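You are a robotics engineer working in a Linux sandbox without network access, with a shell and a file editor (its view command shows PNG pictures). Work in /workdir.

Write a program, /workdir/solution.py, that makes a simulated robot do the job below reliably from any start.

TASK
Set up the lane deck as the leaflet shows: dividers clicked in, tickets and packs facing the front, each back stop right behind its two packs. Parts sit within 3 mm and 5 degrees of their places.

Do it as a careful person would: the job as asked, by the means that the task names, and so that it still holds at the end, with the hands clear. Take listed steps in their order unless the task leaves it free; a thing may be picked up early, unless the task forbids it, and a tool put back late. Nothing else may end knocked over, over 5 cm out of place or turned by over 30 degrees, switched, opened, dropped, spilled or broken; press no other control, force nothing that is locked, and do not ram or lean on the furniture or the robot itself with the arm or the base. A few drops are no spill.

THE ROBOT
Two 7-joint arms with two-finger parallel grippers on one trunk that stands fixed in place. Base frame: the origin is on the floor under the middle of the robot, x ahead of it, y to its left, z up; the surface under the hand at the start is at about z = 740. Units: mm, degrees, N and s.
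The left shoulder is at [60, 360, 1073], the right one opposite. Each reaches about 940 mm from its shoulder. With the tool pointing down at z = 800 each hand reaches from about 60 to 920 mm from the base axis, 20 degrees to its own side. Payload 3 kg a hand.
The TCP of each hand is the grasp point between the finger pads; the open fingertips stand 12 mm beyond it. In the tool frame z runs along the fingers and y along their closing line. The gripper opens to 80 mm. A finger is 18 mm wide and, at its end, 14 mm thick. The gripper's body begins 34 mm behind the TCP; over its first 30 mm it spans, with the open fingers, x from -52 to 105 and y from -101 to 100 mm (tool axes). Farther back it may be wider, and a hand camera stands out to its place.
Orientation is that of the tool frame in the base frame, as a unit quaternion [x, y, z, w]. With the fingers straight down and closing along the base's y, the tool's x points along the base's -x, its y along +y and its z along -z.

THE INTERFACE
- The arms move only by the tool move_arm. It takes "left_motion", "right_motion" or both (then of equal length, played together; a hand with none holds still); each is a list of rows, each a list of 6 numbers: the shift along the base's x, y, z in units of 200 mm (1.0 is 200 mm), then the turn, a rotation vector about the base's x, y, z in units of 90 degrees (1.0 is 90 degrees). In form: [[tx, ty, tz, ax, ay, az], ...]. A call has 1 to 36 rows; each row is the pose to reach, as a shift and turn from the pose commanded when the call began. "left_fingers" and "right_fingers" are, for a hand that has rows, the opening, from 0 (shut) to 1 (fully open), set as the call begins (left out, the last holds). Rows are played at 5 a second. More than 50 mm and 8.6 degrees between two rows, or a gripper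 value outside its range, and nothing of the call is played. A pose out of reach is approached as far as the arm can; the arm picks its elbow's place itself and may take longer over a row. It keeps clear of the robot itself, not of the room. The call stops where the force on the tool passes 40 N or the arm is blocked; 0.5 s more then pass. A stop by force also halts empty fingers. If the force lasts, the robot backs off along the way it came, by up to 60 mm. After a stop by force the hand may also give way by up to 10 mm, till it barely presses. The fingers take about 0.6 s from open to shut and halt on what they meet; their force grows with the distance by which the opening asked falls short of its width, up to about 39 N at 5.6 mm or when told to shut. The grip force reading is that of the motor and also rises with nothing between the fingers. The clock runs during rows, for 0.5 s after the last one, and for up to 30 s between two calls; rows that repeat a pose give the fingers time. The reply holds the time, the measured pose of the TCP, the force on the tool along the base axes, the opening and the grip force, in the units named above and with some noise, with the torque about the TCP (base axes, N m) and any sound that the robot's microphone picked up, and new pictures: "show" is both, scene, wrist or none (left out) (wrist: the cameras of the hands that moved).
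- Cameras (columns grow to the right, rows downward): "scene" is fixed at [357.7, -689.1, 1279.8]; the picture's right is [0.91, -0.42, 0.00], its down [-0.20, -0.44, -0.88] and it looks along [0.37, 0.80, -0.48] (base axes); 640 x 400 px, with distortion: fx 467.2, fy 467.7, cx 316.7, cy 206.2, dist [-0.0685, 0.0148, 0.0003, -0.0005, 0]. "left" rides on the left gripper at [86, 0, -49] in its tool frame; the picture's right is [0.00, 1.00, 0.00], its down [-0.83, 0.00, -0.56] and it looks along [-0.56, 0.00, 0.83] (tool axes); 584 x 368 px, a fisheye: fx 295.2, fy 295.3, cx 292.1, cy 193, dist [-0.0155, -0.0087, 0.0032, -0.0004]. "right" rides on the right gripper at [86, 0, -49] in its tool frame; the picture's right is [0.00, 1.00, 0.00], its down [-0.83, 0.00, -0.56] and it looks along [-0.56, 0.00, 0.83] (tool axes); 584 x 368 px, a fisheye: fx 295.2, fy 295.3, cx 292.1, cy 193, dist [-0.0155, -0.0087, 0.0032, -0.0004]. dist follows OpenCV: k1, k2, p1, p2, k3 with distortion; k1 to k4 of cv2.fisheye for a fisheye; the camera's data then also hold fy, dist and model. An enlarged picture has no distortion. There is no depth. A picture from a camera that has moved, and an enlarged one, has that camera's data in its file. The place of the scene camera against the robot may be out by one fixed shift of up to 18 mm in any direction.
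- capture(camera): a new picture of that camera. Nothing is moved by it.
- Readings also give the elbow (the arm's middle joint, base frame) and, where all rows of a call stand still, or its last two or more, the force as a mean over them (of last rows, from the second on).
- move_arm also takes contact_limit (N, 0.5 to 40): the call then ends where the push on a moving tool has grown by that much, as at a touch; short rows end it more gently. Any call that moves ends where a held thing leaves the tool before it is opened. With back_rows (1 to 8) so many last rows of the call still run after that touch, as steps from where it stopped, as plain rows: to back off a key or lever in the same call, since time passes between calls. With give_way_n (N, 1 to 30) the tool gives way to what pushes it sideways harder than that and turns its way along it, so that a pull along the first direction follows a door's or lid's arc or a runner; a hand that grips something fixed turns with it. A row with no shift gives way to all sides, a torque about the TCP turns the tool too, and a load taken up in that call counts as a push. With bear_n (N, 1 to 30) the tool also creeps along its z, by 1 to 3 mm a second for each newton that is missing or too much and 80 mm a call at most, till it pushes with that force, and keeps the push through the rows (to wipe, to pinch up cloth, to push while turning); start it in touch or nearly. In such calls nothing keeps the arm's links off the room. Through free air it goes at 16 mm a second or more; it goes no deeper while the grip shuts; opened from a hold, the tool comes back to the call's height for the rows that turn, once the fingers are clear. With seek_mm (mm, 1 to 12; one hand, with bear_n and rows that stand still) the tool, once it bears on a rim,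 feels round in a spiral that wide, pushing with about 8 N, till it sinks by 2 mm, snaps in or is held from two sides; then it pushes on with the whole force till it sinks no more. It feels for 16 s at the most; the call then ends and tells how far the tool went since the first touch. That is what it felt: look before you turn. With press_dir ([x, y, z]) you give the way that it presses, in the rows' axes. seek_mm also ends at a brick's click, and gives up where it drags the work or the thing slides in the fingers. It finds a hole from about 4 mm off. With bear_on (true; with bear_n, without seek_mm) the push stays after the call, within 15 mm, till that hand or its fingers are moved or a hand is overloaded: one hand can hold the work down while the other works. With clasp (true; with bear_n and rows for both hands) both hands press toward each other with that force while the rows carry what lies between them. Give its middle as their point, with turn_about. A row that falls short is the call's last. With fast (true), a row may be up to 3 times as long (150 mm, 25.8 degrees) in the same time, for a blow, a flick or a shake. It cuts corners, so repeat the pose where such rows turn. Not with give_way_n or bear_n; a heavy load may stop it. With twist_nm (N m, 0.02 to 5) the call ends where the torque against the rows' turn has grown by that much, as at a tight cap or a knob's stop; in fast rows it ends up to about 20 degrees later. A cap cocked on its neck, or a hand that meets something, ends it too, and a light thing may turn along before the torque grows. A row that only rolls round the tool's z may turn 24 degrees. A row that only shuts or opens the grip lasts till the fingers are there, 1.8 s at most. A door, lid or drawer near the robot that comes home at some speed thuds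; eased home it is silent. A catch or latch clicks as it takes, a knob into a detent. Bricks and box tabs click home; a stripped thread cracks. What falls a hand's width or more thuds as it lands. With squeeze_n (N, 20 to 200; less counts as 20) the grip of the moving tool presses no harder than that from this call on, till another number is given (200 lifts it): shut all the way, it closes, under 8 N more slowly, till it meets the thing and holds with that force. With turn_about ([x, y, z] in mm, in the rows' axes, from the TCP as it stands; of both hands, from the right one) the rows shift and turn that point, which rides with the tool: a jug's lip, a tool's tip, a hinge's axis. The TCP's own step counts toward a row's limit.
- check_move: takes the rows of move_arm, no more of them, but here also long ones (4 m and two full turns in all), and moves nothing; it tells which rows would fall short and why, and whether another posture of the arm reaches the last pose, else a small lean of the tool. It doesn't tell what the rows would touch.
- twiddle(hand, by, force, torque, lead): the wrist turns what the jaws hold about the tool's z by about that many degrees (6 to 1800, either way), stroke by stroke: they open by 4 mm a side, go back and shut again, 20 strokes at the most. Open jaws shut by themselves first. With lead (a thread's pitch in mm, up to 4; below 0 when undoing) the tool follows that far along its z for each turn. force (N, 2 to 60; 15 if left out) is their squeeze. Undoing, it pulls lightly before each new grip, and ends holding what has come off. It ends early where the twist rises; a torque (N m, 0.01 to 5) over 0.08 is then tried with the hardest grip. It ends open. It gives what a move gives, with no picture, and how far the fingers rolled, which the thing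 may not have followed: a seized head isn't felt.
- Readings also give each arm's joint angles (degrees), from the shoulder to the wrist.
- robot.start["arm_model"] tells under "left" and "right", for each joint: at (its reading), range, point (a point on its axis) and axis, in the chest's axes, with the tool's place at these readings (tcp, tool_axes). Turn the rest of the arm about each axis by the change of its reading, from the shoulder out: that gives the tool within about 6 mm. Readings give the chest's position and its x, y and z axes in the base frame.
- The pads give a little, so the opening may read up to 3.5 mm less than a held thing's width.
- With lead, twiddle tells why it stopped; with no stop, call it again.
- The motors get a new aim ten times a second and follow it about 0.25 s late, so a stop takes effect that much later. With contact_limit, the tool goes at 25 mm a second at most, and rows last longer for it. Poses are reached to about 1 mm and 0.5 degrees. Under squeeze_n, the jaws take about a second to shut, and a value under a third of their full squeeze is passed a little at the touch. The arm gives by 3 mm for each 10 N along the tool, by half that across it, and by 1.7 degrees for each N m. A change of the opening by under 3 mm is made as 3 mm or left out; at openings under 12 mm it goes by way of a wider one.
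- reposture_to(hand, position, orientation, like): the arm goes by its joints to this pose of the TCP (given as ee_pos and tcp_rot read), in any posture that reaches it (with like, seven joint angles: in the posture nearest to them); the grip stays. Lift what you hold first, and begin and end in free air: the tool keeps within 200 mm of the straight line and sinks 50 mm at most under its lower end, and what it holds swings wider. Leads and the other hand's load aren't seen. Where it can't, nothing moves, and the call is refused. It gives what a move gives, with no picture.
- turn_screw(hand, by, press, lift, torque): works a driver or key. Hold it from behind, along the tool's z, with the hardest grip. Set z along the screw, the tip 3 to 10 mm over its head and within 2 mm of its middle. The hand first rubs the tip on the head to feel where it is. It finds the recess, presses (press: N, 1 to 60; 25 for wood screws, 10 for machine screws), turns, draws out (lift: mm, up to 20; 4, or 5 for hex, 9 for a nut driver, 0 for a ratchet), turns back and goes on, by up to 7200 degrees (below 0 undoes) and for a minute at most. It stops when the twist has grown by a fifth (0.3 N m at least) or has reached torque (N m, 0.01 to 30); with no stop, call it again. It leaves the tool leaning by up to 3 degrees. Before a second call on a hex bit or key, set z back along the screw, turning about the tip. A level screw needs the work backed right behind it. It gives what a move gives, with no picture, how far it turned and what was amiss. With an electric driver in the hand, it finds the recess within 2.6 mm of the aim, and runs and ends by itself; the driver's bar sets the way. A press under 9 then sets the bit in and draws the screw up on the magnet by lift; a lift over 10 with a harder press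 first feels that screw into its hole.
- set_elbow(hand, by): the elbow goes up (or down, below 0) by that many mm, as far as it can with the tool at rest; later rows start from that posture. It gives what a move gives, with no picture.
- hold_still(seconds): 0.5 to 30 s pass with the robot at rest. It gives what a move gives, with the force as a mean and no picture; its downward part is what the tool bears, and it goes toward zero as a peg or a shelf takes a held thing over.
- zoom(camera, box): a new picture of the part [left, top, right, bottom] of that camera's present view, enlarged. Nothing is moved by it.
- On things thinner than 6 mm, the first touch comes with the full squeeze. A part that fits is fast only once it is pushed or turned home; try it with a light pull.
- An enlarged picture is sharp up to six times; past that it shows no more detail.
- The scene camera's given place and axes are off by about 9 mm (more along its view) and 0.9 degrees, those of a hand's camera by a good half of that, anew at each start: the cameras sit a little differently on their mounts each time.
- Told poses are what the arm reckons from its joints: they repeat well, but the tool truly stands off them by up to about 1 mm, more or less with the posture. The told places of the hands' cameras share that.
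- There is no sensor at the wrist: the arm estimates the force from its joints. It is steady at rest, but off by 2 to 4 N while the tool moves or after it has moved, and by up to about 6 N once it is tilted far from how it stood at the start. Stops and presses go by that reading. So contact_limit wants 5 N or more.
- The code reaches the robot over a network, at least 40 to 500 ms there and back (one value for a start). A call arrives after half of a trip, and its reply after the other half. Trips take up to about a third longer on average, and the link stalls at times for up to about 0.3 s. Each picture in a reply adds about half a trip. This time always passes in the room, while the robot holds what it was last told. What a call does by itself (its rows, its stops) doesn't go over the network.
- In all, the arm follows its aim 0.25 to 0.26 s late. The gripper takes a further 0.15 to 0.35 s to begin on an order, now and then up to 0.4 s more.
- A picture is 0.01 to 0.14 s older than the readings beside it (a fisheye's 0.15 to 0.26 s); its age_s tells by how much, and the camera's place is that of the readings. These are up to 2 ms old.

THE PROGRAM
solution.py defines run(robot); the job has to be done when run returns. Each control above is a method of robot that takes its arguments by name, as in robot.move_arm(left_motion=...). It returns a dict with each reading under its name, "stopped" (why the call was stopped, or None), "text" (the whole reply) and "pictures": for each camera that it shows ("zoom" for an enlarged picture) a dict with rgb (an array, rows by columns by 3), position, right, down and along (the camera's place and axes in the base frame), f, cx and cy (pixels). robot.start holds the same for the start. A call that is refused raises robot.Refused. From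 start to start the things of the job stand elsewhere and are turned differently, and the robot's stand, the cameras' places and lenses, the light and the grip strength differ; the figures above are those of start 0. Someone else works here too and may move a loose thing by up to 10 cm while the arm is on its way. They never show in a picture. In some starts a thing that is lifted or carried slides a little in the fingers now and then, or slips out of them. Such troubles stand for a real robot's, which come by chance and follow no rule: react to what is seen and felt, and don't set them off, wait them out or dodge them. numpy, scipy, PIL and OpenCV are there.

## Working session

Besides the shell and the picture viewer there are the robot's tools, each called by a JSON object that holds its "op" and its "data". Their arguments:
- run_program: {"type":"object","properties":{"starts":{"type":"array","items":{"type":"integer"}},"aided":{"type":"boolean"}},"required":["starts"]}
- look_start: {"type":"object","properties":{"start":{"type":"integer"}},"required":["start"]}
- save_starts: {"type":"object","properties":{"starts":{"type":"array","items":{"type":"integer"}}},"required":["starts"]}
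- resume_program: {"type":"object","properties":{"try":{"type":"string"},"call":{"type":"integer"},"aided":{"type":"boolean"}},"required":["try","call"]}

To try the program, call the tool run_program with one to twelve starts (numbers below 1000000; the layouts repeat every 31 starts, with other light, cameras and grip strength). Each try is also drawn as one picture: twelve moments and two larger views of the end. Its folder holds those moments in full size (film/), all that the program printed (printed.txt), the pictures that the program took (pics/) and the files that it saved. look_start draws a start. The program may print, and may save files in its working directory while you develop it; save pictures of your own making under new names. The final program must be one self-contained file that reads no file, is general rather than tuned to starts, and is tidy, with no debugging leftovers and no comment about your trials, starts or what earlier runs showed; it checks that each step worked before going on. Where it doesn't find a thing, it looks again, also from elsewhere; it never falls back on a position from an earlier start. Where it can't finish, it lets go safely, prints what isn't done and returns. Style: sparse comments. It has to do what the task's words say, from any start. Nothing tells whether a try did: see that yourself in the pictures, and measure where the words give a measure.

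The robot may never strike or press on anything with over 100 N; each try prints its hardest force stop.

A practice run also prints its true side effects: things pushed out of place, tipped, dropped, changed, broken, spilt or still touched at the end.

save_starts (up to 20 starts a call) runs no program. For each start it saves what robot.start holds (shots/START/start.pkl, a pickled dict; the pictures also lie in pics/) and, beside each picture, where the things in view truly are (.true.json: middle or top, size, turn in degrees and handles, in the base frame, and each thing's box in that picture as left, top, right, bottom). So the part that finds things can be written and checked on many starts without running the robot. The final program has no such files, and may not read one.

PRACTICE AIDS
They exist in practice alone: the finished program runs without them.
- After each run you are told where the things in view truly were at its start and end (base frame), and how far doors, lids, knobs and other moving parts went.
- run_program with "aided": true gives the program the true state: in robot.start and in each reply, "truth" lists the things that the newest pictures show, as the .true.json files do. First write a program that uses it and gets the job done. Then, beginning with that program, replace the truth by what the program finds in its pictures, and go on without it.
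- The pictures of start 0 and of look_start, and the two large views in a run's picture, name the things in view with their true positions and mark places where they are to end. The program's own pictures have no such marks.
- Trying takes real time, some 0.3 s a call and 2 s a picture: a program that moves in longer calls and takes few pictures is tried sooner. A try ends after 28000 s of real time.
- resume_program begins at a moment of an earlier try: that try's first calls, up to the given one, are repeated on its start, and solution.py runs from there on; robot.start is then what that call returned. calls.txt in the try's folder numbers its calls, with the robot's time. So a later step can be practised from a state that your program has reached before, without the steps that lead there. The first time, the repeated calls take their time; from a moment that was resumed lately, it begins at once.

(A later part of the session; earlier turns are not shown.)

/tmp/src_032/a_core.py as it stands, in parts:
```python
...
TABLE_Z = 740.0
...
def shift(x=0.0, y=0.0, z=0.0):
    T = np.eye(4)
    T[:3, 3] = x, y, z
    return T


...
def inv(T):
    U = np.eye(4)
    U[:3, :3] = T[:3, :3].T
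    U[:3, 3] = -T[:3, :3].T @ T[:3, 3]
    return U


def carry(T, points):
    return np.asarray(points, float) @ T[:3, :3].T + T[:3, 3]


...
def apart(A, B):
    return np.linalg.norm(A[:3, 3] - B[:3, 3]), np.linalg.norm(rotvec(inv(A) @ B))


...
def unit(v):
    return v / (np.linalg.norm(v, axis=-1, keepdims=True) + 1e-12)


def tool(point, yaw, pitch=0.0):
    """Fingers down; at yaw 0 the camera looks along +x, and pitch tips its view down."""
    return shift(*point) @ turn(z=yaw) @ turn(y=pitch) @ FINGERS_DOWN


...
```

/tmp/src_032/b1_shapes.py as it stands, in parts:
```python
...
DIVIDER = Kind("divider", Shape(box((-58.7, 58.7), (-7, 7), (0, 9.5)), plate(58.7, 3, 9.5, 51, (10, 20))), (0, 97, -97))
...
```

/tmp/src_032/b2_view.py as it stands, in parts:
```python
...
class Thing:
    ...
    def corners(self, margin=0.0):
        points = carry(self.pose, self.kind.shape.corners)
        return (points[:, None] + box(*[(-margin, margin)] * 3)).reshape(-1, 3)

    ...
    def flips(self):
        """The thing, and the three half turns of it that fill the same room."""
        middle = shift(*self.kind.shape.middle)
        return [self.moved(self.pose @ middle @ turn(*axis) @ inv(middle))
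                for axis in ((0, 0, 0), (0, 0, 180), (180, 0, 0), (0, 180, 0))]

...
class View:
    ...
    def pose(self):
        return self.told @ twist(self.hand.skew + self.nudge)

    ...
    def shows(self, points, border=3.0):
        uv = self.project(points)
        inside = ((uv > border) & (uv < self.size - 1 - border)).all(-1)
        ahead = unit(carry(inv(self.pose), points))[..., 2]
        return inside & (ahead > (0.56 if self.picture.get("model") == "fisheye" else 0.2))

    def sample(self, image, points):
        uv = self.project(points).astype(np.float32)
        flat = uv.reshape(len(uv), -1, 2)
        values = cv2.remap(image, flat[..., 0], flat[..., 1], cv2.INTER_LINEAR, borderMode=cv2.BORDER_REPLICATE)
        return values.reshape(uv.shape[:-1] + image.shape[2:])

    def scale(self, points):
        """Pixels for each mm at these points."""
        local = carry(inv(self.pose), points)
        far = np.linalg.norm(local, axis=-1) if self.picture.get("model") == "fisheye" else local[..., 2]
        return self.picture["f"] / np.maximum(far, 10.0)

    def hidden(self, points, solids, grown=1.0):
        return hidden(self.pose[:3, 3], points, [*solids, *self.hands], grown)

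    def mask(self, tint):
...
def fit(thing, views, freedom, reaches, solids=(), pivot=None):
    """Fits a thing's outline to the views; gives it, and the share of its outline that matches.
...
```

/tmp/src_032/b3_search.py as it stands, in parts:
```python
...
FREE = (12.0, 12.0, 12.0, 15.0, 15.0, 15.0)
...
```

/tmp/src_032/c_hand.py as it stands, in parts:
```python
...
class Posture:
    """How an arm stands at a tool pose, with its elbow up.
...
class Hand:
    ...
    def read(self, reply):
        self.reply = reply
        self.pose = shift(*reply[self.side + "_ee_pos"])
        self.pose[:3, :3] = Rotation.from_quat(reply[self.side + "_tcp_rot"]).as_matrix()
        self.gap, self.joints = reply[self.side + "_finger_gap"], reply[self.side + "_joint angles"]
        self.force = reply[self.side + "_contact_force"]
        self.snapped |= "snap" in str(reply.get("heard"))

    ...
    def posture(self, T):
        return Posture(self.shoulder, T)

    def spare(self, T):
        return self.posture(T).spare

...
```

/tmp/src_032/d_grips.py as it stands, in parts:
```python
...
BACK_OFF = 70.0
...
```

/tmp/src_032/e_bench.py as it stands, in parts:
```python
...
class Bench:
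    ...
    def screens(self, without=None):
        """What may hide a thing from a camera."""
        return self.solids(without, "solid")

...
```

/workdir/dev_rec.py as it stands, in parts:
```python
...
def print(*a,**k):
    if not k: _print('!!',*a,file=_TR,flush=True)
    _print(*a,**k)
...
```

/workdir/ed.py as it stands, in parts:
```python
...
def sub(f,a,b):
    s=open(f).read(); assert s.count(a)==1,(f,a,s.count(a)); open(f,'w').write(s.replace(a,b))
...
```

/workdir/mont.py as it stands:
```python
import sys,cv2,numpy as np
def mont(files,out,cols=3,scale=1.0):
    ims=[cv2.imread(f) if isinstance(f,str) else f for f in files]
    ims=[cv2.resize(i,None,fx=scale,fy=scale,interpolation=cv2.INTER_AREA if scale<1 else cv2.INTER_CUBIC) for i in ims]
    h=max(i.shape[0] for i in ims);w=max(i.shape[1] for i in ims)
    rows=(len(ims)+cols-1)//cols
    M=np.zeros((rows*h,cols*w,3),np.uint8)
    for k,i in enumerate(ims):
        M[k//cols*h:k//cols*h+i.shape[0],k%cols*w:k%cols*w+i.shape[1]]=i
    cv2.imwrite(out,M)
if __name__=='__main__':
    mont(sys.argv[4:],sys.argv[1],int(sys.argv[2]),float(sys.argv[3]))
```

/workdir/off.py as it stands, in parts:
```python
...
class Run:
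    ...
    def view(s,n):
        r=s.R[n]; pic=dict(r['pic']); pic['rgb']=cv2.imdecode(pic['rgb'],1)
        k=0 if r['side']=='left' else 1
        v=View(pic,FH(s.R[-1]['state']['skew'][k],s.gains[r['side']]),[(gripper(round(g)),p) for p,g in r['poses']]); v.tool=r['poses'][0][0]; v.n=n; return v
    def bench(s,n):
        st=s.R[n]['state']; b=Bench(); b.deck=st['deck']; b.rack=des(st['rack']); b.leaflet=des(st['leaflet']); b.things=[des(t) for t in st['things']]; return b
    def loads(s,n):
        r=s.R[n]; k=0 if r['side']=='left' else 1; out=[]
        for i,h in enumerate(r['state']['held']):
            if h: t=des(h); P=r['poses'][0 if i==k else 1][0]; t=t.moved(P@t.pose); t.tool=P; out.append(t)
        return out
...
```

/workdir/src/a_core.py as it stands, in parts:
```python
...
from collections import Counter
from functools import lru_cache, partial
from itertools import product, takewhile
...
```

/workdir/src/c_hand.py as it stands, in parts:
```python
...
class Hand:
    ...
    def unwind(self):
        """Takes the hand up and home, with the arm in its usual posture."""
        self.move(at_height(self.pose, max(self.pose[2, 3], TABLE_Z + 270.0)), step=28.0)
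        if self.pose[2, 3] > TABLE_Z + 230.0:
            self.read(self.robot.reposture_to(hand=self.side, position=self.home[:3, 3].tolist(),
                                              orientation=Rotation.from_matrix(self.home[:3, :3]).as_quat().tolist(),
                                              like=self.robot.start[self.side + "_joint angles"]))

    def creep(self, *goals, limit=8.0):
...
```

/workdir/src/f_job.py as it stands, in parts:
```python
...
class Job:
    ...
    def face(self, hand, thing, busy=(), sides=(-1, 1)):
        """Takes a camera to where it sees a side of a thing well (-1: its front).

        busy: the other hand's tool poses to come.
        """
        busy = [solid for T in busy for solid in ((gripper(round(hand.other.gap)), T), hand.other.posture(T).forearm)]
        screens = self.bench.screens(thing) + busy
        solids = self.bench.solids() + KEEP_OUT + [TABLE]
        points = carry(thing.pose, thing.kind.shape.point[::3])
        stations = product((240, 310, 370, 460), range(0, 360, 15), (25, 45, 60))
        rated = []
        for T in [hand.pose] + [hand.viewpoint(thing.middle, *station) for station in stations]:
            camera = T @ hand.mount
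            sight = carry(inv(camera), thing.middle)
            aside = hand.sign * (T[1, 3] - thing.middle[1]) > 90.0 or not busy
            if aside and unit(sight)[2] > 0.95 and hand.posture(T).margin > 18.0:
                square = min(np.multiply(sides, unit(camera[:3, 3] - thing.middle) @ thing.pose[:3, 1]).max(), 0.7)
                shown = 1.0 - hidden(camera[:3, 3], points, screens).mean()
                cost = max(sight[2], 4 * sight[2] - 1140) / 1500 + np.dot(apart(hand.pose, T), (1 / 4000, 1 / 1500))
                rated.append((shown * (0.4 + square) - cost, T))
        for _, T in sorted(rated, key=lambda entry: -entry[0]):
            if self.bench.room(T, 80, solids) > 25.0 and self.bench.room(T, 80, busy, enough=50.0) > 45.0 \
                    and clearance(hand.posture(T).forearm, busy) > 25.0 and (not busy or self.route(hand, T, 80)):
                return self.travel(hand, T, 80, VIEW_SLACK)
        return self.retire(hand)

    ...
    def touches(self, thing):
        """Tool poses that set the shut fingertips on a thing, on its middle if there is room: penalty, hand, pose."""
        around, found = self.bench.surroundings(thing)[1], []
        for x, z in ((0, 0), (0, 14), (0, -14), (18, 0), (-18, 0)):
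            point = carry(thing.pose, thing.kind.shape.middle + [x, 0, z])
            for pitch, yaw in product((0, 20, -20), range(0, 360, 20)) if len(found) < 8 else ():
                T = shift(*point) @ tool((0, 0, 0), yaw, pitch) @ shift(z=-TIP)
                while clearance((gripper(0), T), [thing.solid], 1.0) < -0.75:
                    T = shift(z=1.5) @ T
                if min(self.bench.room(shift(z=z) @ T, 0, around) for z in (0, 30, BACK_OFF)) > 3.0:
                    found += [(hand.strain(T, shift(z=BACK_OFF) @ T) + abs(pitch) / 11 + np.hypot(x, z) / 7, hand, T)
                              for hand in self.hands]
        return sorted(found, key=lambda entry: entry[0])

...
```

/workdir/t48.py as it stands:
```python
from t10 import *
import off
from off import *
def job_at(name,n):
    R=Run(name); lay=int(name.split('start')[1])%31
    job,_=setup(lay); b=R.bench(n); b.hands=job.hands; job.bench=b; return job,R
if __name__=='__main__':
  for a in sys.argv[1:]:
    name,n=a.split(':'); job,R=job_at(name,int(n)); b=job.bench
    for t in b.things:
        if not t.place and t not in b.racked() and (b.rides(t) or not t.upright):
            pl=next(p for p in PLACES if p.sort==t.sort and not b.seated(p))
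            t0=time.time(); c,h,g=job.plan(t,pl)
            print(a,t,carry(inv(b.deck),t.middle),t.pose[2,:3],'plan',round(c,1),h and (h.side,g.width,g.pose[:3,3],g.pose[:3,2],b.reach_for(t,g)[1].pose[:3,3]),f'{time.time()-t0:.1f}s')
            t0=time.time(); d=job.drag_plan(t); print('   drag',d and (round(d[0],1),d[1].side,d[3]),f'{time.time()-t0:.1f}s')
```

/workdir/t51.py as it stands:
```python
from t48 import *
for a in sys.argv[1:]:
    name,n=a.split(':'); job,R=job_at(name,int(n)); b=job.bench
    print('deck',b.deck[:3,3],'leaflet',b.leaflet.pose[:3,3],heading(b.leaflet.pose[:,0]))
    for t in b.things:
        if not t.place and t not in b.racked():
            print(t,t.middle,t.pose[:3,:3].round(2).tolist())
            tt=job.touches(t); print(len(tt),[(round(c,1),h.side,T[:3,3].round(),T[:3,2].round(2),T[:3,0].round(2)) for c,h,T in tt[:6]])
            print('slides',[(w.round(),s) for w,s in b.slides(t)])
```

```bash
cd /workdir && sed -n 311,436p runs/033_start206/trace.txt | cut -c1-190 | grep -v "elbow"
```

```text
pick <violet pack [ 617.2 -319.1  768. ] h-89 u1.00> <violet pack [-18. -80.  28.] h-90 u1.00> t=1167
      confirm violet pack views[126] True [-0.2 -0.4 -0.   0.  -0.  -0.9] 0.92 ERR [-0.2  1.1 -0. ] y-0.2 tilt0
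  grasp right <violet pack [ 616.8 -318.9  768. ] h-90 u1.00> grip(w26 at[ 0.  0. 47.] in[ 0.  0. -1.])  t=1172
      confirm violet pack views[127] True [-0.7  0.1  0.   0.  -0.  -0.2] 0.75 ERR [-0.2  1.7 -0. ] y-0.5 tilt0
      confirm violet pack views[127, 126] True [ 0.6  0.  -0.   0.  -0.   0.1] 0.85 ERR [-0.2  1.1 -0. ] y-0.4 tilt0
insert right <violet pack [-18. -80.  28.] h-90 u1.00> t=1192
      deck [-0.2  0.3  0.4] 0.89 [0.4, 0.5]
      inspect views[128, 129] [ -0.7  -1.4 -16.8  -0.2   0.1  -0.1] 0.75 ERR [-0.5  1.  -1.2] y-0.4 tilt0
  ~ right stopped in row 21 (right hand): the force on the tool changed by as mu  short 2.4 F [1.9, 0.0, 2.0] gap 25.2
    deck [ 0.2 -0.1 -0.2] 0.92 [0.5, 0.5]
    confirm violet pack views[130, 131] True [-0.5  0.8  0.4 -0.   0.7 -0.1] 0.85 ERR [-0.6  1.4 -0.4] y0.1 tilt0
  CHECK violet pack 24.3 0.5 0.0 0.0 NOT SEATED
push <violet pack [629.4 -19.3 794.8] h-90 u1.00> <violet pack [-18. -80.  28.] h-90 u1.00> t=1221
      deck [0.  0.1 0. ] 0.88 [0.4, 0.4]
      confirm violet pack views[132, 133] True [ 0.1  0.1  1.4  0.3  0.5 -0.7] 0.66 ERR [-0.4  0.9  0.2] y-0.6 tilt0
    CHECK violet pack -0.4 -0.1 0.0 0.7 seated
pick <orange pack [ 565.9 -303.3  768. ] h-95 u1.00> <orange pack [-18.   0.  28.] h-90 u1.00> t=1238
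      confirm orange pack views[134] True [ 0.4 -0.8 -0.   0.   0.   0. ] 0.86 ERR [-0.9  0.3 -0. ] y-0.4 tilt0
  grasp right <orange pack [ 565.1 -303.7  768. ] h-95 u1.00> grip(w26 at[ 0.  0. 47.] in[ 0.  0. -1.])  t=1244
      confirm orange pack views[135] True [ 1.7  0.9 -0.  -0.   0.  -0.1] 0.81 ERR [-0.2 -1.4 -0. ] y-0.5 tilt0
      confirm orange pack views[135, 134] True [-1.4 -0.5 -0.   0.   0.   0.7] 0.79 ERR [-0.5  0.  -0. ] y0.2 tilt0
insert right <orange pack [-18.   0.  28.] h-90 u1.00> t=1265
  DROP <orange pack [627.9 -16.4 862.7] h-90 u1.00>
!! the orange pack slipped out of the right hand
search [628.   50.3 862.7] t=1280
    deck [-1.2 -0.5 -0.4] 0.84 [0.3, 0.2, 0.3, 0.2, 0.4]
  take_stock views[136, 137, 138, 139, 140] [ 438.  -139.7] [818.  240.3] t=1316
      confirm orange pack views[136, 137, 138, 139, 140] False [0. 0. 0. 0. 0. 0.] 0.0 ERR [26.8 -0.2 -1.2] y-0.3 tilt0
    <back stop [775.2 231.6 788. ] h-67 u1.00>
    <back stop [813.4 247.8 788. ] h112 u1.00>
    <back stop [850.6 263.  788. ] h-66 u1.00>
    <green pack [476.6 -41.3 768. ] h-56 u1.00>
    <orange pack [655.  -28.2 778.3] h7 u0.00>
    rack <rack [784.2 307.2 748. ] h-66 u1.00> missing [] seated 11
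pick <orange pack [655.  -28.2 778.3] h7 u0.00> <orange pack [-18.   0.  28.] h-90 u1.00> t=1316
      confirm orange pack views[141] True [ 1.5  0.  -0.5  0.   0.1  0. ] 0.95 ERR [ 0.5 -0.5 -2.7] y0.3 tilt90
  ~ left stopped in row 20 (left hand): the force on the tool changed by as muc  short 8.3 F [1.5, -0.3, 1.1] gap 0.0
!! the orange pack first had to be drawn clear
search [676.5 -27.6 778.3] t=1371
    deck [1.6 1.  0.2] 0.85 [0.5, 0.2, 0.1, 0.4, 0.4]
  take_stock views[142, 143, 144, 145, 146] [ 486.5 -217.6] [866.5 162.4] t=1403
    <back stop [775.2 231.6 788. ] h-67 u1.00>
    <back stop [813.4 247.8 788. ] h112 u1.00>
    <back stop [850.6 263.  788. ] h-66 u1.00>
    <green pack [476.6 -41.3 768. ] h-56 u1.00>
    <orange pack [675.7 -27.5 778.3] h7 u-0.00>
    rack <rack [784.2 307.2 748. ] h-66 u1.00> missing [] seated 11
pick <orange pack [675.7 -27.5 778.3] h7 u-0.00> <orange pack [-18.   0.  28.] h-90 u1.00> t=1403
      confirm orange pack views[147] True [-0.9  0.  -0.1 -0.  -0.2 -0. ] 0.96 ERR [-1.3  0.4 -2.7] y-0.1 tilt90
  ~ left stopped in row 19 (left hand): the force on the tool changed by as muc  short 8.0 F [-0.1, 0.9, 0.4] gap 0.0
!! the orange pack first had to be drawn clear
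search [684.7 -27.6 778.3] t=1434
    deck [ 0.1  0.1 -0.1] 0.86 [0.5, 0.2, 0.4, 0.4]
  take_stock views[148, 149, 150, 151] [ 494.7 -217.6] [874.7 162.4] t=1462
    <back stop [775.2 231.6 788. ] h-67 u1.00>
    <back stop [813.4 247.8 788. ] h112 u1.00>
    <back stop [850.6 263.  788. ] h-66 u1.00>
    <green pack [476.6 -41.3 768. ] h-56 u1.00>
    <orange pack [686.2 -27.8 778.3] h7 u-0.00>
    rack <rack [784.2 307.2 748. ] h-66 u1.00> missing [] seated 11
pick <orange pack [686.2 -27.8 778.3] h7 u-0.00> <orange pack [-18.   0.  28.] h-90 u1.00> t=1462
      confirm orange pack views[152] True [-1.2  0.   0.   0.  -0.1 -0. ] 0.96 ERR [-1.   0.  -2.7] y-0.5 tilt90
  grasp left <orange pack [685.  -28.  778.3] h7 u-0.00> grip(w72 at[ 0.  3. 22.] in[ 0. -1.  0.])  t=1476
      confirm orange pack views[153] True [-0.2  0.   1.8  0.   0.2  0. ] 0.96 ERR [-0.9 -1.8 -2.7] y-0.3 tilt90
      confirm orange pack views[153, 152] True [ 0.   0.  -0.8  0.   0.1 -0. ] 0.94 ERR [-0.9 -1.  -2.7] y-0.2 tilt90
hand_over left grip(w26 at[11.5  0.  48.2] in[-0.5  0.  -0.9]) t=1509
    inspect views[154, 155] [-0.2  1.1 -0.3  0.1  0.  -0.2] 0.82 ERR [-0.9 -0.5 -0.5] y-0.3 tilt52
insert right <orange pack [-18.   0.  28.] h-90 u1.00> t=1547
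      deck [-0.8 -0.9  0. ] 0.93 [0.5, 0.5]
      inspect views[156, 157] [ 0.1 -0.  -1.3 -0.  -0.1 -0. ] 0.79 ERR [-0.6  0.8 -0.9] y-0.2 tilt0
  ~ right   short 2.7 F [1.7, 1.1, 3.0] gap 25.9
    deck [ 0.3 -0.1  0. ] 0.87 [0.4, 0.4]
    confirm orange pack views[158, 159] True [ 0.7 -1.  -0.7 -0.7 -0.1 -1.4] 0.81 ERR [-0.2 -0.4 -1.1] y-1.3 tilt0
  CHECK orange pack 22.7 -0.1 0.0 1.2 NOT SEATED
push <orange pack [627.6  59.7 794.8] h-91 u1.00> <orange pack [-18.   0.  28.] h-90 u1.00> t=1588
      deck [-0.1  0.6  0. ] 0.92 [0.4, 0.4]
      confirm orange pack views[160, 161] True [ 1.  -1.   1.3 -0.8 -1.1 -0. ] 0.52 ERR [-0.7  0.   0.1] y-0.1 tilt0
    CHECK orange pack -1.0 -1.0 0.0 0.0 seated
pick <green pack [476.6 -41.3 768. ] h-56 u1.00> <green pack [-18.  80.  28.] h-90 u1.00> t=1617
      confirm green pack views[162] True [ 0.   0.2 -0.   0.   0.   0.4] 0.91 ERR [-0.2 -0.2  0. ] y-0.3 tilt0
  grasp left <green pack [476.8 -41.2 768. ] h-55 u1.00> grip(w26 at[-16.   0.  47.] in[ 0.  0. -1.])  t=1624
      confirm green pack views[163] True [-0.3 -0.9 -0.   0.  -0.  -1.8] 0.74 ERR [-1.1 -0.4  0. ] y-2.1 tilt0
      confirm green pack views[163, 162] True [ 0.2  0.7 -0.   0.   0.   1.6] 0.83 ERR [-0.4 -0.2  0. ] y-0.5 tilt0
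insert left <green pack [-18.  80.  28.] h-90 u1.00> t=1651
      deck [ 0.3 -0.1  0.3] 0.89 [0.4, 0.4]
      inspect views[164, 165] [ 0.8 -0.8 -1.4 -0.2 -0.2 -0.3] 0.75 ERR [-0.7 -1.5 -1.8] y0.8 tilt1
    deck [ 0.1 -0.2 -0.1] 0.91 [0.5, 0.5]
    confirm green pack views[166, 167] True [-0.9  0.3  0.8  0.2 -0.2 -0.9] 0.83 ERR [ 0.2 -1.  -0.7] y-0.9 tilt0
  CHECK green pack 23.2 0.7 0.0 1.1 NOT SEATED
push <green pack [628.4 140.9 794.8] h-91 u1.00> <green pack [-18.  80.  28.] h-90 u1.00> t=1686
      deck [-0.7  0.  -0.4] 0.95 [0.5, 0.5]
      confirm green pack views[168, 169] True [-1.4  0.9  0.9  1.7 -0.6 -0. ] 0.68 ERR [ 0.2  0.  -0.3] y-1.2 tilt0
    CHECK green pack 1.1 1.4 0.0 0.0 seated
audit t=1710
    deck [ 1.2 -0.3  0.1] 0.99 [0.5, 0.5]
    match violet price fence views[170, 171] 0.56 [0.1 1.1 1.8 4.6]
    match orange price fence views[170, 171] 0.89 [-0.7  0.  -0.1  0.6]
    match green price fence views[170, 171] 0.85 [-0.9  0.3 -0.5  0.9]
    match violet pack views[170, 171] 0.81 [-2.9  0.8  0.8  0.6]
    match orange pack views[170, 171] 0.63 [-0.7 -0.9  0.8  0.9]
    match green pack views[170, 171] 0.73 [0.2 0.7 1.1 0.8]
    match violet pack views[170, 171] 0.79 [-4.5 -1.4  0.8  1.5]
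    match orange pack views[170, 171] 0.7 [-1.7 -0.3  0.4  0.5]
    match green pack views[170, 171] 0.89 [-0.7  1.6  0.1  0.5]
review <violet pack [605.3 -20.1 794.8] h-91 u1.00> <violet pack [-18. -80.  28.] h-90 u1.00> t=1731
      deck [-0.3 -0.1 -0.2] 0.88 [0.3, 0.5]
      confirm violet pack views[172, 173] True [-0.1 -2.7  0.9 -0.8 -0.5  1.4] 0.71 ERR [ 1.4  2.2 -0.3] y0.5 tilt0
    CHECK violet pack -3.1 0.0 0.0 0.7 seated
pick <back stop [850.6 263.  788. ] h-66 u1.00> <back stop [  0. -80.  32.] h-90 u1.00> t=1740
      confirm back stop views[174] True [-3.8 -2.3 -0.   0.3 -0.   0.3] 0.81 ERR [-2.2  1.5 -0. ] y0.1 tilt0
  grasp left <back stop [846.8 265.5 788. ] h-66 u1.00> grip(w3 at[ 0.   0.  81.5] in[ 0.  0. -1.])  t=1747
```

```bash
cd /workdir && grep -n "elbow\|unwind\|no way\|^pick\|^insert\|^put\|~" runs/033_start208/trace.txt | sed -n '/t=7[0-9][0-9]/,$p' | cut -c1-200 | head -90; grep -c unwind runs/03*/trace.txt | grep -v ":0"; grep -n "reposture\|set_elbow" runs/033_start208/calls.txt | cut -c1-260 | tail -32
```

```text
210:pick <violet pack [ 723.5 -293.8  751.5] h-71 u-0.00> <violet pack [-18. -80.  28.] h-90 u1.00> t=720
216:    elbow right [2.7, 15.6, 28.5] [2.7, 15.6, 28.4]
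218:insert left <violet pack [-18. -80.  28.] h-90 u1.00> t=806
221:  ~ left   short 2.8 F [1.9, 1.1, 4.8] gap 26.0
222:~ left   short 2.5 F [3.1, -0.6, 1.5] gap 32.8
230:pick <green pack [ 625.5 -267.   768. ] h-73 u1.00> <green pack [-18.  80.  28.] h-90 u1.00> t=848
231:      elbow right [-22.1, 4.8, 29.7] [-22.0, 4.8, 29.6]
236:insert right <green pack [-18.  80.  28.] h-90 u1.00> t=881
246:pick <orange pack [ 456.4 -240.3  768. ] h-75 u1.00> <orange pack [-18.   0.  28.] h-90 u1.00> t=923
247:      elbow right [-31.8, -77.6, 64.4] [-31.8, -77.5, 64.3]
250:      elbow right [-64.5, -61.1, 99.1] [-91.4, -10.4, 115.5]
253:insert right <orange pack [-18.   0.  28.] h-90 u1.00> t=948
254:  unwind t=948
255:!! it found no way there; nothing moved
256:insert right <orange pack [-18.   0.  28.] h-90 u1.00> t=951
257:  unwind t=951
258:!! it found no way there; nothing moved
259:insert right <orange pack [-18.   0.  28.] h-90 u1.00> t=952
260:  unwind t=952
261:!! it found no way there; nothing moved
262:put_down right t=953
263:  unwind t=953
264:!! it found no way there; nothing moved
265:insert right <orange pack [-18.   0.  28.] h-90 u1.00> t=955
266:  unwind t=955
267:!! it found no way there; nothing moved
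268:insert right <orange pack [-18.   0.  28.] h-90 u1.00> t=956
269:  unwind t=956
270:!! it found no way there; nothing moved
271:put_down right t=957
272:  unwind t=957
273:!! it found no way there; nothing moved
274:insert right <orange pack [-18.   0.  28.] h-90 u1.00> t=958
275:  unwind t=958
276:!! it found no way there; nothing moved
277:insert right <orange pack [-18.   0.  28.] h-90 u1.00> t=960
278:  unwind t=960
279:!! it found no way there; nothing moved
280:put_down right t=961
281:  unwind t=961
282:!! it found no way there; nothing moved
283:insert right <orange pack [-18.   0.  28.] h-90 u1.00> t=962
284:  unwind t=962
287:  ~ right stopped in row 21 (right hand): the force on the tool changed by as mu  short 1.9 F [1.2, 0.7, 1.4] gap 26.0
306:pick <back stop [850.7 183.8 788. ] h-54 u1.00> <back stop [  0. -80.  32.] h-90 u1.00> t=1029
311:insert left <back stop [  0. -80.  32.] h-90 u1.00> t=1049
325:pick <back stop [855.9 155.6 788. ] h-61 u1.00> <back stop [ 0.  0. 32.] h-90 u1.00> t=1121
330:insert left <back stop [ 0.  0. 32.] h-90 u1.00> t=1140
332:  ~ left  thud short 1.6 F [0.3, 0.3, 0.8] gap 17.2
342:pick <back stop [820.8 135.3 788.1] h-60 u1.00> <back stop [ 0.  0. 32.] h-90 u1.00> t=1170
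347:insert left <back stop [ 0.  0. 32.] h-90 u1.00> t=1202
355:pick <back stop [734.4  78.8 741.5] h-67 u-0.00> <back stop [ 0. 80. 32.] h-90 u1.00> t=1235
361:    elbow left [-22.2, 26.0, 57.1] [-2.1, 18.3, 35.9]
363:insert right <back stop [ 0. 80. 32.] h-90 u1.00> t=1288
runs/030_start131/trace.txt:1
runs/031_start168/trace.txt:1
runs/031_start173/trace.txt:1
runs/031_start184/trace.txt:4
runs/033_start208/trace.txt:11
runs/033_start212/trace.txt:2
runs/033_start214/trace.txt:1
384:384 784.4 s set_elbow
412:412 855.1 s set_elbow
415:415 861.2 s set_elbow
416:416 862.2 s set_elbow
418:418 867.2 s set_elbow
419:419 868.4 s set_elbow
427:427 889.3 s set_elbow
432:432 897.7 s set_elbow
446:446 929.0 s set_elbow
449:449 935.7 s set_elbow
467:467 968.7 s reposture_to
486:486 1017.8 s set_elbow
490:490 1024.7 s set_elbow
491:491 1025.6 s set_elbow
505:505 1061.4 s set_elbow
521:521 1095.4 s set_elbow
522:522 1096.6 s set_elbow
523:523 1097.5 s set_elbow
526:526 1103.3 s set_elbow
527:527 1104.2 s set_elbow
558:558 1169.7 s set_elbow
571:571 1208.0 s set_elbow
576:576 1219.9 s set_elbow
590:590 1246.3 s set_elbow
598:598 1267.1 s set_elbow
599:599 1268.0 s set_elbow
609:609 1293.2 s set_elbow
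615:615 1309.2 s set_elbow
633:633 1339.7 s set_elbow
634:634 1340.5 s set_elbow
638:638 1349.1 s set_elbow
642:642 1357.7 s set_elbow
```

```bash
cd /workdir && grep -h "elbow" runs/03[013]_*/trace.txt | python3 -c "
import sys,re
rows=[]
for l in sys.stdin:
    a=eval(re.findall(r'\[.*?\]',l)[0]); b=eval(re.findall(r'\[.*?\]',l)[1]); rows.append((b,a,l.split()[1]))
print(len(rows))
for b,a,s in sorted(rows,key=lambda r:-abs(r[0][2]))[:25]: print(s,a,b)
print()
for b,a,s in sorted(rows,key=lambda r:r[1][1])[:12]: print(s,a,b)
"; python3 - <<'E'
from off import *
import collections
R=Run('033_start208')
for n in (122,123):
    T=R.R[n]['poses'][0][0]; p=Posture(np.array([60,-360,1073.]),T); print(n,T[:3,3],T[:3,2],p.spare,p.bend,p.roll,p.swivel)
S=collections.defaultdict(list)
for name in sorted(glob.glob('runs/033_*')):
    R=Run(name.split('/')[1])
    for n,r in enumerate(R.R):
        p=Posture(np.array([60,360*(1 if r['side']=='left' else -1),1073.]),r['poses'][0][0]); S[r['tag'].split('/')[-1]].append(round(p.spare))
for k,v in S.items(): print(k,len(v),sorted(v)[-14:])
E
```

```text
767
left [-120.9, -56.3, 110.8] [-155.4, -29.6, 155.8]
right [105.6, -93.4, -111.9] [153.2, -32.6, -146.8]
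right [109.3, -77.2, -106.2] [153.1, -24.8, -144.8]
left [114.0, -55.6, -99.7] [138.2, -17.0, -121.1]
right [-64.5, -61.1, 99.1] [-91.4, -10.4, 115.5]
left [-66.2, -70.1, 81.7] [-51.1, -8.7, 78.7]
left [-38.7, -4.4, 66.0] [-38.6, -4.5, 66.0]
left [-42.0, -97.3, 66.4] [-38.9, -90.4, 64.5]
right [-31.8, -77.6, 64.4] [-31.8, -77.5, 64.3]
left [-33.1, -3.5, 60.6] [-33.1, -3.5, 60.6]
right [-25.3, -74.6, 60.7] [-25.3, -74.6, 60.6]
right [93.5, 7.3, -60.4] [93.3, 7.5, -60.3]
right [-25.1, -74.3, 60.2] [-25.1, -74.3, 60.1]
right [-23.5, -71.6, 58.7] [-23.4, -71.5, 58.6]
right [-22.2, -69.7, 57.9] [-22.2, -69.7, 57.8]
left [88.9, 8.7, -57.7] [88.9, 8.6, -57.7]
right [-17.8, -11.4, 75.0] [1.5, -5.1, 53.8]
left [-18.2, 13.6, 63.4] [-8.1, 10.0, 53.5]
right [57.5, 3.8, -52.1] [57.5, 3.8, -52.1]
left [51.0, -2.1, -50.9] [51.0, -2.2, -50.9]
right [-12.0, 12.7, 50.8] [-12.0, 12.6, 50.8]
right [87.4, 12.0, -49.5] [87.4, 12.0, -49.5]
left [62.9, 12.4, -47.7] [62.9, 12.4, -47.6]
right [63.0, 10.8, -47.4] [62.9, 10.7, -47.4]
right [-70.6, -54.7, 47.2] [-70.5, -54.6, 47.2]

left [-42.0, -97.3, 66.4] [-38.9, -90.4, 64.5]
right [105.6, -93.4, -111.9] [153.2, -32.6, -146.8]
left [-33.0, -79.8, 43.0] [-33.0, -79.7, 43.0]
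right [-31.8, -77.6, 64.4] [-31.8, -77.5, 64.3]
right [109.3, -77.2, -106.2] [153.1, -24.8, -144.8]
right [-25.3, -74.6, 60.7] [-25.3, -74.6, 60.6]
right [-25.1, -74.3, 60.2] [-25.1, -74.3, 60.1]
right [-23.5, -71.6, 58.7] [-23.4, -71.5, 58.6]
left [-66.2, -70.1, 81.7] [-51.1, -8.7, 78.7]
right [-22.2, -69.7, 57.9] [-22.2, -69.7, 57.8]
right [-64.5, -61.1, 99.1] [-91.4, -10.4, 115.5]
left [46.1, -56.8, -55.4] [-8.4, -31.3, -8.7]
122 [ 334.9 -272.8  956.6] [ 0.18  0.05 -0.98] 540.9668576094502 35.214565928996514 -49.09911298794415 -1.2007485980980355
123 [ 452.5 -224.6  855. ] [ 0.06 -0.25 -0.97] 383.8331133680038 30.264436140536386 11.472581594869837 -30.556228324218896
begin 120 [257, 264, 265, 267, 268, 268, 268, 271, 272, 272, 290, 291, 304, 305]
survey 126 [298, 298, 298, 298, 298, 298, 298, 299, 299, 299, 299, 300, 300, 300]
examine 339 [410, 412, 415, 416, 418, 421, 453, 462, 468, 469, 486, 494, 512, 541]
grasp 267 [331, 333, 339, 340, 362, 364, 365, 370, 382, 383, 384, 401, 407, 421]
gauge 680 [507, 507, 507, 509, 516, 527, 540, 540, 545, 545, 546, 546, 548, 548]
check 500 [487, 488, 501, 502, 502, 503, 505, 507, 507, 527, 540, 545, 546, 548]
slide_rack 16 [38, 41, 45, 64, 65, 103, 116, 118, 125, 126, 130, 134, 138, 139]
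audit 92 [305, 305, 305, 306, 307, 307, 307, 315, 316, 316, 316, 317, 317, 318]
search 499 [379, 380, 381, 382, 383, 388, 392, 392, 405, 414, 419, 427, 442, 482]
hand_over 104 [361, 362, 362, 362, 364, 366, 369, 369, 372, 377, 378, 378, 378, 415]
```

```bash
cd /workdir && python3 - <<'E'
from off import *
import collections
S=collections.defaultdict(list)
for name in sorted(glob.glob('runs/033_*')):
    R=Run(name.split('/')[1])
    for n,r in enumerate(R.R):
        p=Posture(np.array([60,360*(1 if r['side']=='left' else -1),1073.]),r['poses'][0][0]); tag=r['tag'].split('/')[-1]; S[tag].append(round(p.spare))
        if p.spare>480 and tag=='gauge': 
            h=[x for x in r['state']['held'] if x]; print(name[-3:],n,r['side'],r['poses'][0][0][:3,3].round(),h[0][:2],round(p.spare))
for k,v in S.items(): v=np.array(v); print(k,len(v),[(v>t).sum() for t in (400,420,440,460,480,500)])
E
grep -h "short" runs/033_*/trace.txt | awk '{for(i=1;i<=NF;i++) if($i=="short" && $(i+1)>20) print}' | cut -c1-200 | head -20
```

```text
183 62 right [ 399. -231.  991.] ('price fence', 'violet') 507
183 64 right [ 399. -231.  991.] ('price fence', 'violet') 507
183 66 right [ 399. -231.  991.] ('price fence', 'violet') 507
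201 60 left [ 343.  141. 1034.] ('price fence', 'violet') 502
201 62 left [ 343.  141. 1034.] ('price fence', 'violet') 502
201 123 left [422. 247. 997.] ('pack', 'green') 486
201 138 right [ 419. -227.  998.] ('pack', 'violet') 483
205 68 right [ 396. -227.  992.] ('price fence', 'violet') 507
205 70 right [ 396. -227.  992.] ('price fence', 'violet') 507
205 102 left [423. 245. 997.] ('pack', 'green') 485
205 132 left [ 371.  240. 1042.] ('pack', 'green') 516
206 121 left [386. 251. 997.] ('pack', 'green') 527
207 89 right [ 363. -229.  990.] ('price fence', 'violet') 545
207 91 right [ 363. -229.  990.] ('price fence', 'violet') 545
208 54 right [ 363. -230.  990.] ('price fence', 'violet') 546
208 56 right [ 363. -230.  990.] ('price fence', 'violet') 546
212 124 left [ 342.  273. 1077.] ('price fence', 'orange') 509
212 126 left [ 343.  272. 1033.] ('price fence', 'orange') 540
212 128 left [ 343.  272. 1033.] ('price fence', 'orange') 540
212 156 left [366. 258. 991.] ('price fence', 'green') 548
212 158 left [366. 258. 991.] ('price fence', 'green') 548
212 185 left [421. 218. 996.] ('pack', 'orange') 482
214 116 left [420. 247. 997.] ('pack', 'green') 488
218 74 right [ 399. -227.  991.] ('price fence', 'violet') 505
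218 76 right [ 399. -227.  991.] ('price fence', 'violet') 505
218 128 left [421. 246. 997.] ('pack', 'green') 485
219 135 left [420. 247. 996.] ('pack', 'green') 487
begin 120 [np.int64(0), np.int64(0), np.int64(0), np.int64(0), np.int64(0), np.int64(0)]
survey 126 [np.int64(0), np.int64(0), np.int64(0), np.int64(0), np.int64(0), np.int64(0)]
examine 339 [np.int64(16), np.int64(9), np.int64(8), np.int64(7), np.int64(4), np.int64(2)]
grasp 267 [np.int64(3), np.int64(1), np.int64(0), np.int64(0), np.int64(0), np.int64(0)]
gauge 680 [np.int64(88), np.int64(69), np.int64(42), np.int64(33), np.int64(27), np.int64(20)]
check 500 [np.int64(63), np.int64(51), np.int64(29), np.int64(23), np.int64(19), np.int64(12)]
slide_rack 16 [np.int64(0), np.int64(0), np.int64(0), np.int64(0), np.int64(0), np.int64(0)]
audit 92 [np.int64(0), np.int64(0), np.int64(0), np.int64(0), np.int64(0), np.int64(0)]
search 499 [np.int64(6), np.int64(3), np.int64(2), np.int64(1), np.int64(1), np.int64(0)]
hand_over 104 [np.int64(1), np.int64(0), np.int64(0), np.int64(0), np.int64(0), np.int64(0)]
  ~ left   short 6.5 F [0.5, 0.2, -0.9] gap 80.0 row 6 (row 6: the arm would meet the other arm; short by 6.0 mm and 2.0 degrees)
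  ~ right stopped in row 6 (right hand): the held thing left the tool; the comma  short 182.1 F [2.5, -0.3, 0.2] gap 16.6
  ~ right stopped in row 9 (right hand): the held thing left the tool; the comma  short 111.9 F [0.5, -0.7, 1.2] gap 7.5
  ~ left   short 28.4 F [-0.4, 1.0, -1.5] gap 80.1 row 4 (row 4: the arm would meet the other arm; short by 10.0 mm and 3.0 degrees)
  ~ left   short 28.4 F [-0.4, 1.0, -1.5] gap 80.1 row 4 (row 4: the arm would meet the other arm; short by 10.0 mm and 3.0 degrees)
  ~ left   short 13.6 F [-0.4, 0.2, -0.1] gap 80.1 row 5 (row 5: the arm would meet the other arm; short by 6.0 mm and 2.0 degrees)
  ~ left   short 7.6 F [-2.0, -1.1, 2.3] gap 79.4 row 8 (row 8: joint 2, 4 at its end (1 is at the shoulder); short by 7.0 mm and 1.0 degrees)
    ~ right   short 11.1 F [-1.7, 1.6, 0.1] gap 79.8 row 15 (row 15: the arm would meet the other arm; short by 11.0 mm and 0.0 degrees)
    ~ right   short 8.7 F [1.2, -0.3, -0.5] gap 54.1 row 18 (row 18: the arm would meet the other arm; short by 4.0 mm and 0.0 degrees)
  ~ left   short 7.7 F [1.3, 0.3, -0.8] gap 80.1 row 12 (row 12: the arm would meet the other arm; short by 8.0 mm and 1.0 degrees)
```

```bash
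cd /workdir && cat ed.py && cat > e1.py <<'E'
from ed import *
sub(H,'''        if self.pose[2, 3] > TABLE_Z + 230.0:
            self.read(self.robot.reposture_to(hand=self.side, position=self.home[:3, 3].tolist(),
                                              orientation=Rotation.from_matrix(self.home[:3, :3]).as_quat().tolist(),
                                              like=self.robot.start[self.side + "_joint angles"]))
''','''        goals = [self.home] + [tool((x, y * self.sign, 1080), 0.0) for x, y in ((540, 360), (540, 240), (460, 520))]
        for goal in goals if self.pose[2, 3] > TABLE_Z + 230.0 else ():
            with suppress(self.robot.Refused):
                return self.read(self.robot.reposture_to(
                    hand=self.side, position=goal[:3, 3].tolist(), like=self.robot.start[self.side + "_joint angles"],
                    orientation=Rotation.from_matrix(goal[:3, :3]).as_quat().tolist()))
''')
sub(H,'"""Takes the hand up and home, with the arm in its usual posture."""','"""Takes the hand up and, if a way is found, to its own side with the arm in its usual posture."""')
sub(A,'from functools import','from contextlib import suppress\nfrom functools import')
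sub(J,'''                cost = max(sight[2], 4 * sight[2] - 1140) / 1500 + np.dot(apart(hand.pose, T), (1 / 4000, 1 / 1500))
''','''                cost = max(sight[2], 4 * sight[2] - 1140) / 1500 + np.dot(apart(hand.pose, T), (1 / 4000, 1 / 1500))
                cost += max(0.0, hand.spare(T) - 420.0) / 500
''')
sub(J,'''                    found += [(hand.strain(T, shift(z=BACK_OFF) @ T) + abs(pitch) / 11 + np.hypot(x, z) / 7, hand, T)
                              for hand in self.hands]
''','''                    strains = [(hand.strain(T, shift(z=BACK_OFF) @ T), hand) for hand in self.hands]
                    found += [(strain + abs(pitch) / 11 + np.hypot(x, z) / 7, hand, T)
                              for strain, hand in strains if strain < np.inf]
''')
E
python3 e1.py && python3 t51.py 033_start212:271 | cut -c1-900 | head -3; python3 t48.py 033_start212:271
```

```text
A,SH,V,S,H,G,B,J=['/workdir/src/'+x+'.py' for x in 'a_core b1_shapes b2_view b3_search c_hand d_grips e_bench f_job'.split()]
def sub(f,a,b):
    s=open(f).read(); assert s.count(a)==1,(f,a,s.count(a)); open(f,'w').write(s.replace(a,b))
def between(f,a,b,new):
    s=open(f).read(); assert s.count(a)==1,(f,a); i=s.index(a); j=s.index(b,i) if b else len(s); open(f,'w').write(s[:i]+new+s[j:])
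deck [623.8   60.51 767.43] leaflet [866.6  -27.97 740.  ] -93.89447406884186
back stop [716.06  29.81 741.5 ] [[-1.0, 0.0, 0.06], [-0.06, 0.0, -1.0], [-0.0, -1.0, -0.0]]
5 [(np.float64(2.5), 'right', array([715.,  44., 755.]), array([ 0.,  0., -1.]), array([ 1., -0.,  0.])), (np.float64(2.6), 'left', array([715.,  44., 755.]), array([ 0.,  0., -1.]), array([ 1., -0.,  0.])), (np.float64(4.5), 'left', array([735.,  35., 757.]), array([-0.06, -0.34, -0.94]), array([ 0.16,  0.93, -0.34])), (np.float64(5.4), 'left', array([735.,  35., 757.]), array([-0.06, -0.34, -0.94]), array([-0.16, -0.93,  0.34])), (np.float64(5.4), 'left', array([719.,  45., 757.]), array([-0.32, -0.12, -0.94]), array([ 0.88,  0.32, -0.34]))]
033_start212:271 back stop [ 92.24 -30.75 -25.93] [-0. -1. -0.] plan inf None 0.6s
   drag (np.float64(9.4), 'left', array([43.29, 25.03,  0.  ])) 9.4s
```

```bash
cd /workdir && cat > t53.py <<'E'
from off import *
def cm(thing,view,solids,d):
    points=carry(thing.pose,[(s*(58.7-d),0,51-d) for s in(-1,1)])
    facing=abs(unit(carry(inv(thing.pose),view.pose[:3,3])-DIVIDER.shape.middle)[1])
    if view.shows(points).all() and not view.hidden(points,solids).any():
        a,b=view.sample(view.mask('blue'),points); return a-b,facing,view.scale(thing.middle)
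rows=[]
for name in sys.argv[1:]:
    R=Run(name)
    for n,r in enumerate(R.R):
        tag=r['tag'].split('/')[-1]
        if tag not in('examine','gauge','hand_over'): continue
        b=R.bench(n); v=R.view(n)
        if tag=='examine':
            if n+1>=len(R.R): continue
            c=[t for t in b.things if t.kind is DIVIDER and not t.place and unit(carry(inv(v.pose),t.middle))[2]>0.99 and v.shows(t.corners()).all()]
        else: c=[t for t in R.loads(n) if t.kind is DIVIDER]
        for t in c[:1]:
            S=b.screens(t)
            f,s=fit(t,[v],FREE,(6,4,2,1.5),S); g,s2=fit(t.flips()[1],[v],FREE,(6,4,2,1.5),S)
            o=[cm(f,v,S,d) for d in(3.5,4,4.5)]; o2=cm(g,v,S,4)
            if all(o) and o2: print(name[-3:],n,tag,f'sup {s:.2f} {s2:.2f}',np.round([x[0] for x in o],2),f'flip {o2[0]:.2f} facing {o[0][1]:.2f} scale {o[0][2]:.1f}')
E
python3 t53.py 033_start216 033_start212 033_start205
```

```text
216 16 examine sup 0.96 0.92 [0. 0. 0.] flip 0.00 facing 0.79 scale 3.0
216 23 examine sup 0.89 0.83 [1. 1. 1.] flip -1.00 facing 0.73 scale 3.1
216 26 gauge sup 0.89 0.83 [1. 1. 1.] flip -1.00 facing 0.91 scale 2.6
216 28 gauge sup 0.88 0.75 [1. 1. 1.] flip -1.00 facing 0.83 scale 2.5
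216 31 examine sup 0.97 0.89 [1. 1. 1.] flip -1.00 facing 0.82 scale 3.0
216 38 examine sup 0.64 0.55 [1. 1. 1.] flip -1.00 facing 0.91 scale 2.8
216 40 hand_over sup 0.45 0.45 [ 0.02  0.   -0.06] flip 1.00 facing 0.20 scale 2.3
216 41 hand_over sup 0.89 0.91 [0. 0. 0.] flip 0.00 facing 0.02 scale 1.7
216 48 examine sup 0.86 0.81 [1. 1. 1.] flip -1.00 facing 0.73 scale 3.1
216 54 examine sup 0.80 0.70 [1. 1. 1.] flip -1.00 facing 0.91 scale 2.8
216 56 hand_over sup 0.52 0.47 [ 0.    0.   -0.33] flip 1.00 facing 0.16 scale 2.3
216 57 hand_over sup 0.90 0.88 [0. 0. 0.] flip 0.00 facing 0.00 scale 1.7
216 63 examine sup 0.91 0.93 [0.02 0.   0.  ] flip 0.00 facing 0.72 scale 3.1
216 66 gauge sup 0.72 0.88 [-1. -1. -1.] flip 1.00 facing 0.92 scale 2.7
216 68 gauge sup 0.78 0.83 [-0.96  0.    0.  ] flip 1.00 facing 0.80 scale 2.4
216 71 examine sup 0.82 0.79 [1. 1. 1.] flip -1.00 facing 0.79 scale 2.9
216 78 examine sup 0.73 0.69 [1. 1. 1.] flip -1.00 facing 0.92 scale 2.8
216 85 examine sup 0.89 0.83 [1. 1. 1.] flip -1.00 facing 0.91 scale 2.9
216 92 examine sup 0.84 0.79 [1. 1. 1.] flip -1.00 facing 0.94 scale 2.7
216 94 hand_over sup 0.55 0.50 [0.34 0.38 0.57] flip -0.95 facing 0.27 scale 2.4
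216 95 hand_over sup 0.91 0.84 [1. 1. 1.] flip -1.00 facing 0.09 scale 1.7
216 96 examine sup 0.98 0.89 [1. 1. 1.] flip -1.00 facing 0.69 scale 2.9
216 103 examine sup 0.90 0.83 [0. 0. 0.] flip 0.00 facing 0.80 scale 3.0
216 106 gauge sup 0.92 0.75 [1. 1. 1.] flip -1.00 facing 0.90 scale 2.7
216 108 gauge sup 0.91 0.84 [1. 1. 1.] flip -1.00 facing 0.84 scale 2.4
212 16 examine sup 0.92 0.92 [0. 0. 0.] flip 0.00 facing 0.77 scale 3.0
212 19 gauge sup 0.96 0.86 [1. 1. 1.] flip -1.00 facing 0.91 scale 2.7
212 21 gauge sup 0.95 0.77 [1. 1. 1.] flip -1.00 facing 0.83 scale 2.5
212 24 examine sup 0.57 0.42 [0. 0. 0.] flip 1.00 facing 0.60 scale 3.1
212 31 examine sup 0.90 0.81 [1. 1. 1.] flip -1.00 facing 0.76 scale 3.1
212 34 gauge sup 0.93 0.79 [1. 1. 1.] flip -1.00 facing 0.91 scale 2.7
212 36 gauge sup 0.90 0.79 [1. 1. 1.] flip -1.00 facing 0.85 scale 2.5
212 39 examine sup 0.98 0.89 [1. 1. 1.] flip -1.00 facing 0.71 scale 2.9
212 46 examine sup 0.90 0.81 [1. 1. 1.] flip -1.00 facing 0.93 scale 2.7
212 48 hand_over sup 0.44 0.47 [1. 1. 1.] flip 0.00 facing 0.21 scale 2.4
212 49 hand_over sup 0.95 0.84 [1. 1. 1.] flip -1.00 facing 0.10 scale 1.8
212 58 examine sup 0.98 0.89 [1. 1. 1.] flip -1.00 facing 0.71 scale 2.9
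212 65 examine sup 0.79 0.71 [1. 1. 1.] flip 0.00 facing 0.92 scale 2.8
212 72 examine sup 0.77 0.70 [1. 1. 0.] flip -1.00 facing 0.92 scale 2.8
212 75 hand_over sup 0.90 0.85 [1.   0.47 0.  ] flip 0.84 facing 0.10 scale 1.6
212 77 gauge sup 0.91 0.79 [0. 0. 0.] flip 0.00 facing 0.84 scale 2.6
205 16 examine sup 0.95 0.89 [0. 0. 0.] flip 0.00 facing 0.81 scale 3.0
205 19 gauge sup 0.92 0.87 [1. 1. 1.] flip -1.00 facing 0.90 scale 2.7
205 21 gauge sup 0.92 0.77 [1. 1. 1.] flip -1.00 facing 0.84 scale 2.5
205 24 examine sup 0.89 0.82 [1. 1. 1.] flip -1.00 facing 0.71 scale 3.1
205 31 examine sup 0.95 0.88 [1. 1. 1.] flip -1.00 facing 0.74 scale 3.1
205 34 gauge sup 0.89 0.73 [1. 1. 1.] flip -1.00 facing 0.90 scale 2.7
205 36 gauge sup 0.84 0.77 [1. 1. 1.] flip -1.00 facing 0.83 scale 2.5
205 39 examine sup 0.83 0.71 [1. 1. 1.] flip 0.00 facing 0.55 scale 3.1
205 46 examine sup 0.89 0.83 [1.   1.   0.99] flip -1.00 facing 0.73 scale 3.1
205 49 gauge sup 0.97 0.79 [1. 1. 1.] flip -1.00 facing 0.90 scale 2.7
205 51 gauge sup 0.86 0.77 [1. 1. 1.] flip -1.00 facing 0.83 scale 2.5
205 54 examine sup 0.93 0.88 [1. 1. 1.] flip -1.00 facing 0.86 scale 3.0
205 57 gauge sup 0.96 0.86 [1. 1. 1.] flip -1.00 facing 0.91 scale 2.7
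205 59 gauge sup 0.97 0.86 [1. 1. 1.] flip -1.00 facing 0.83 scale 2.5
```

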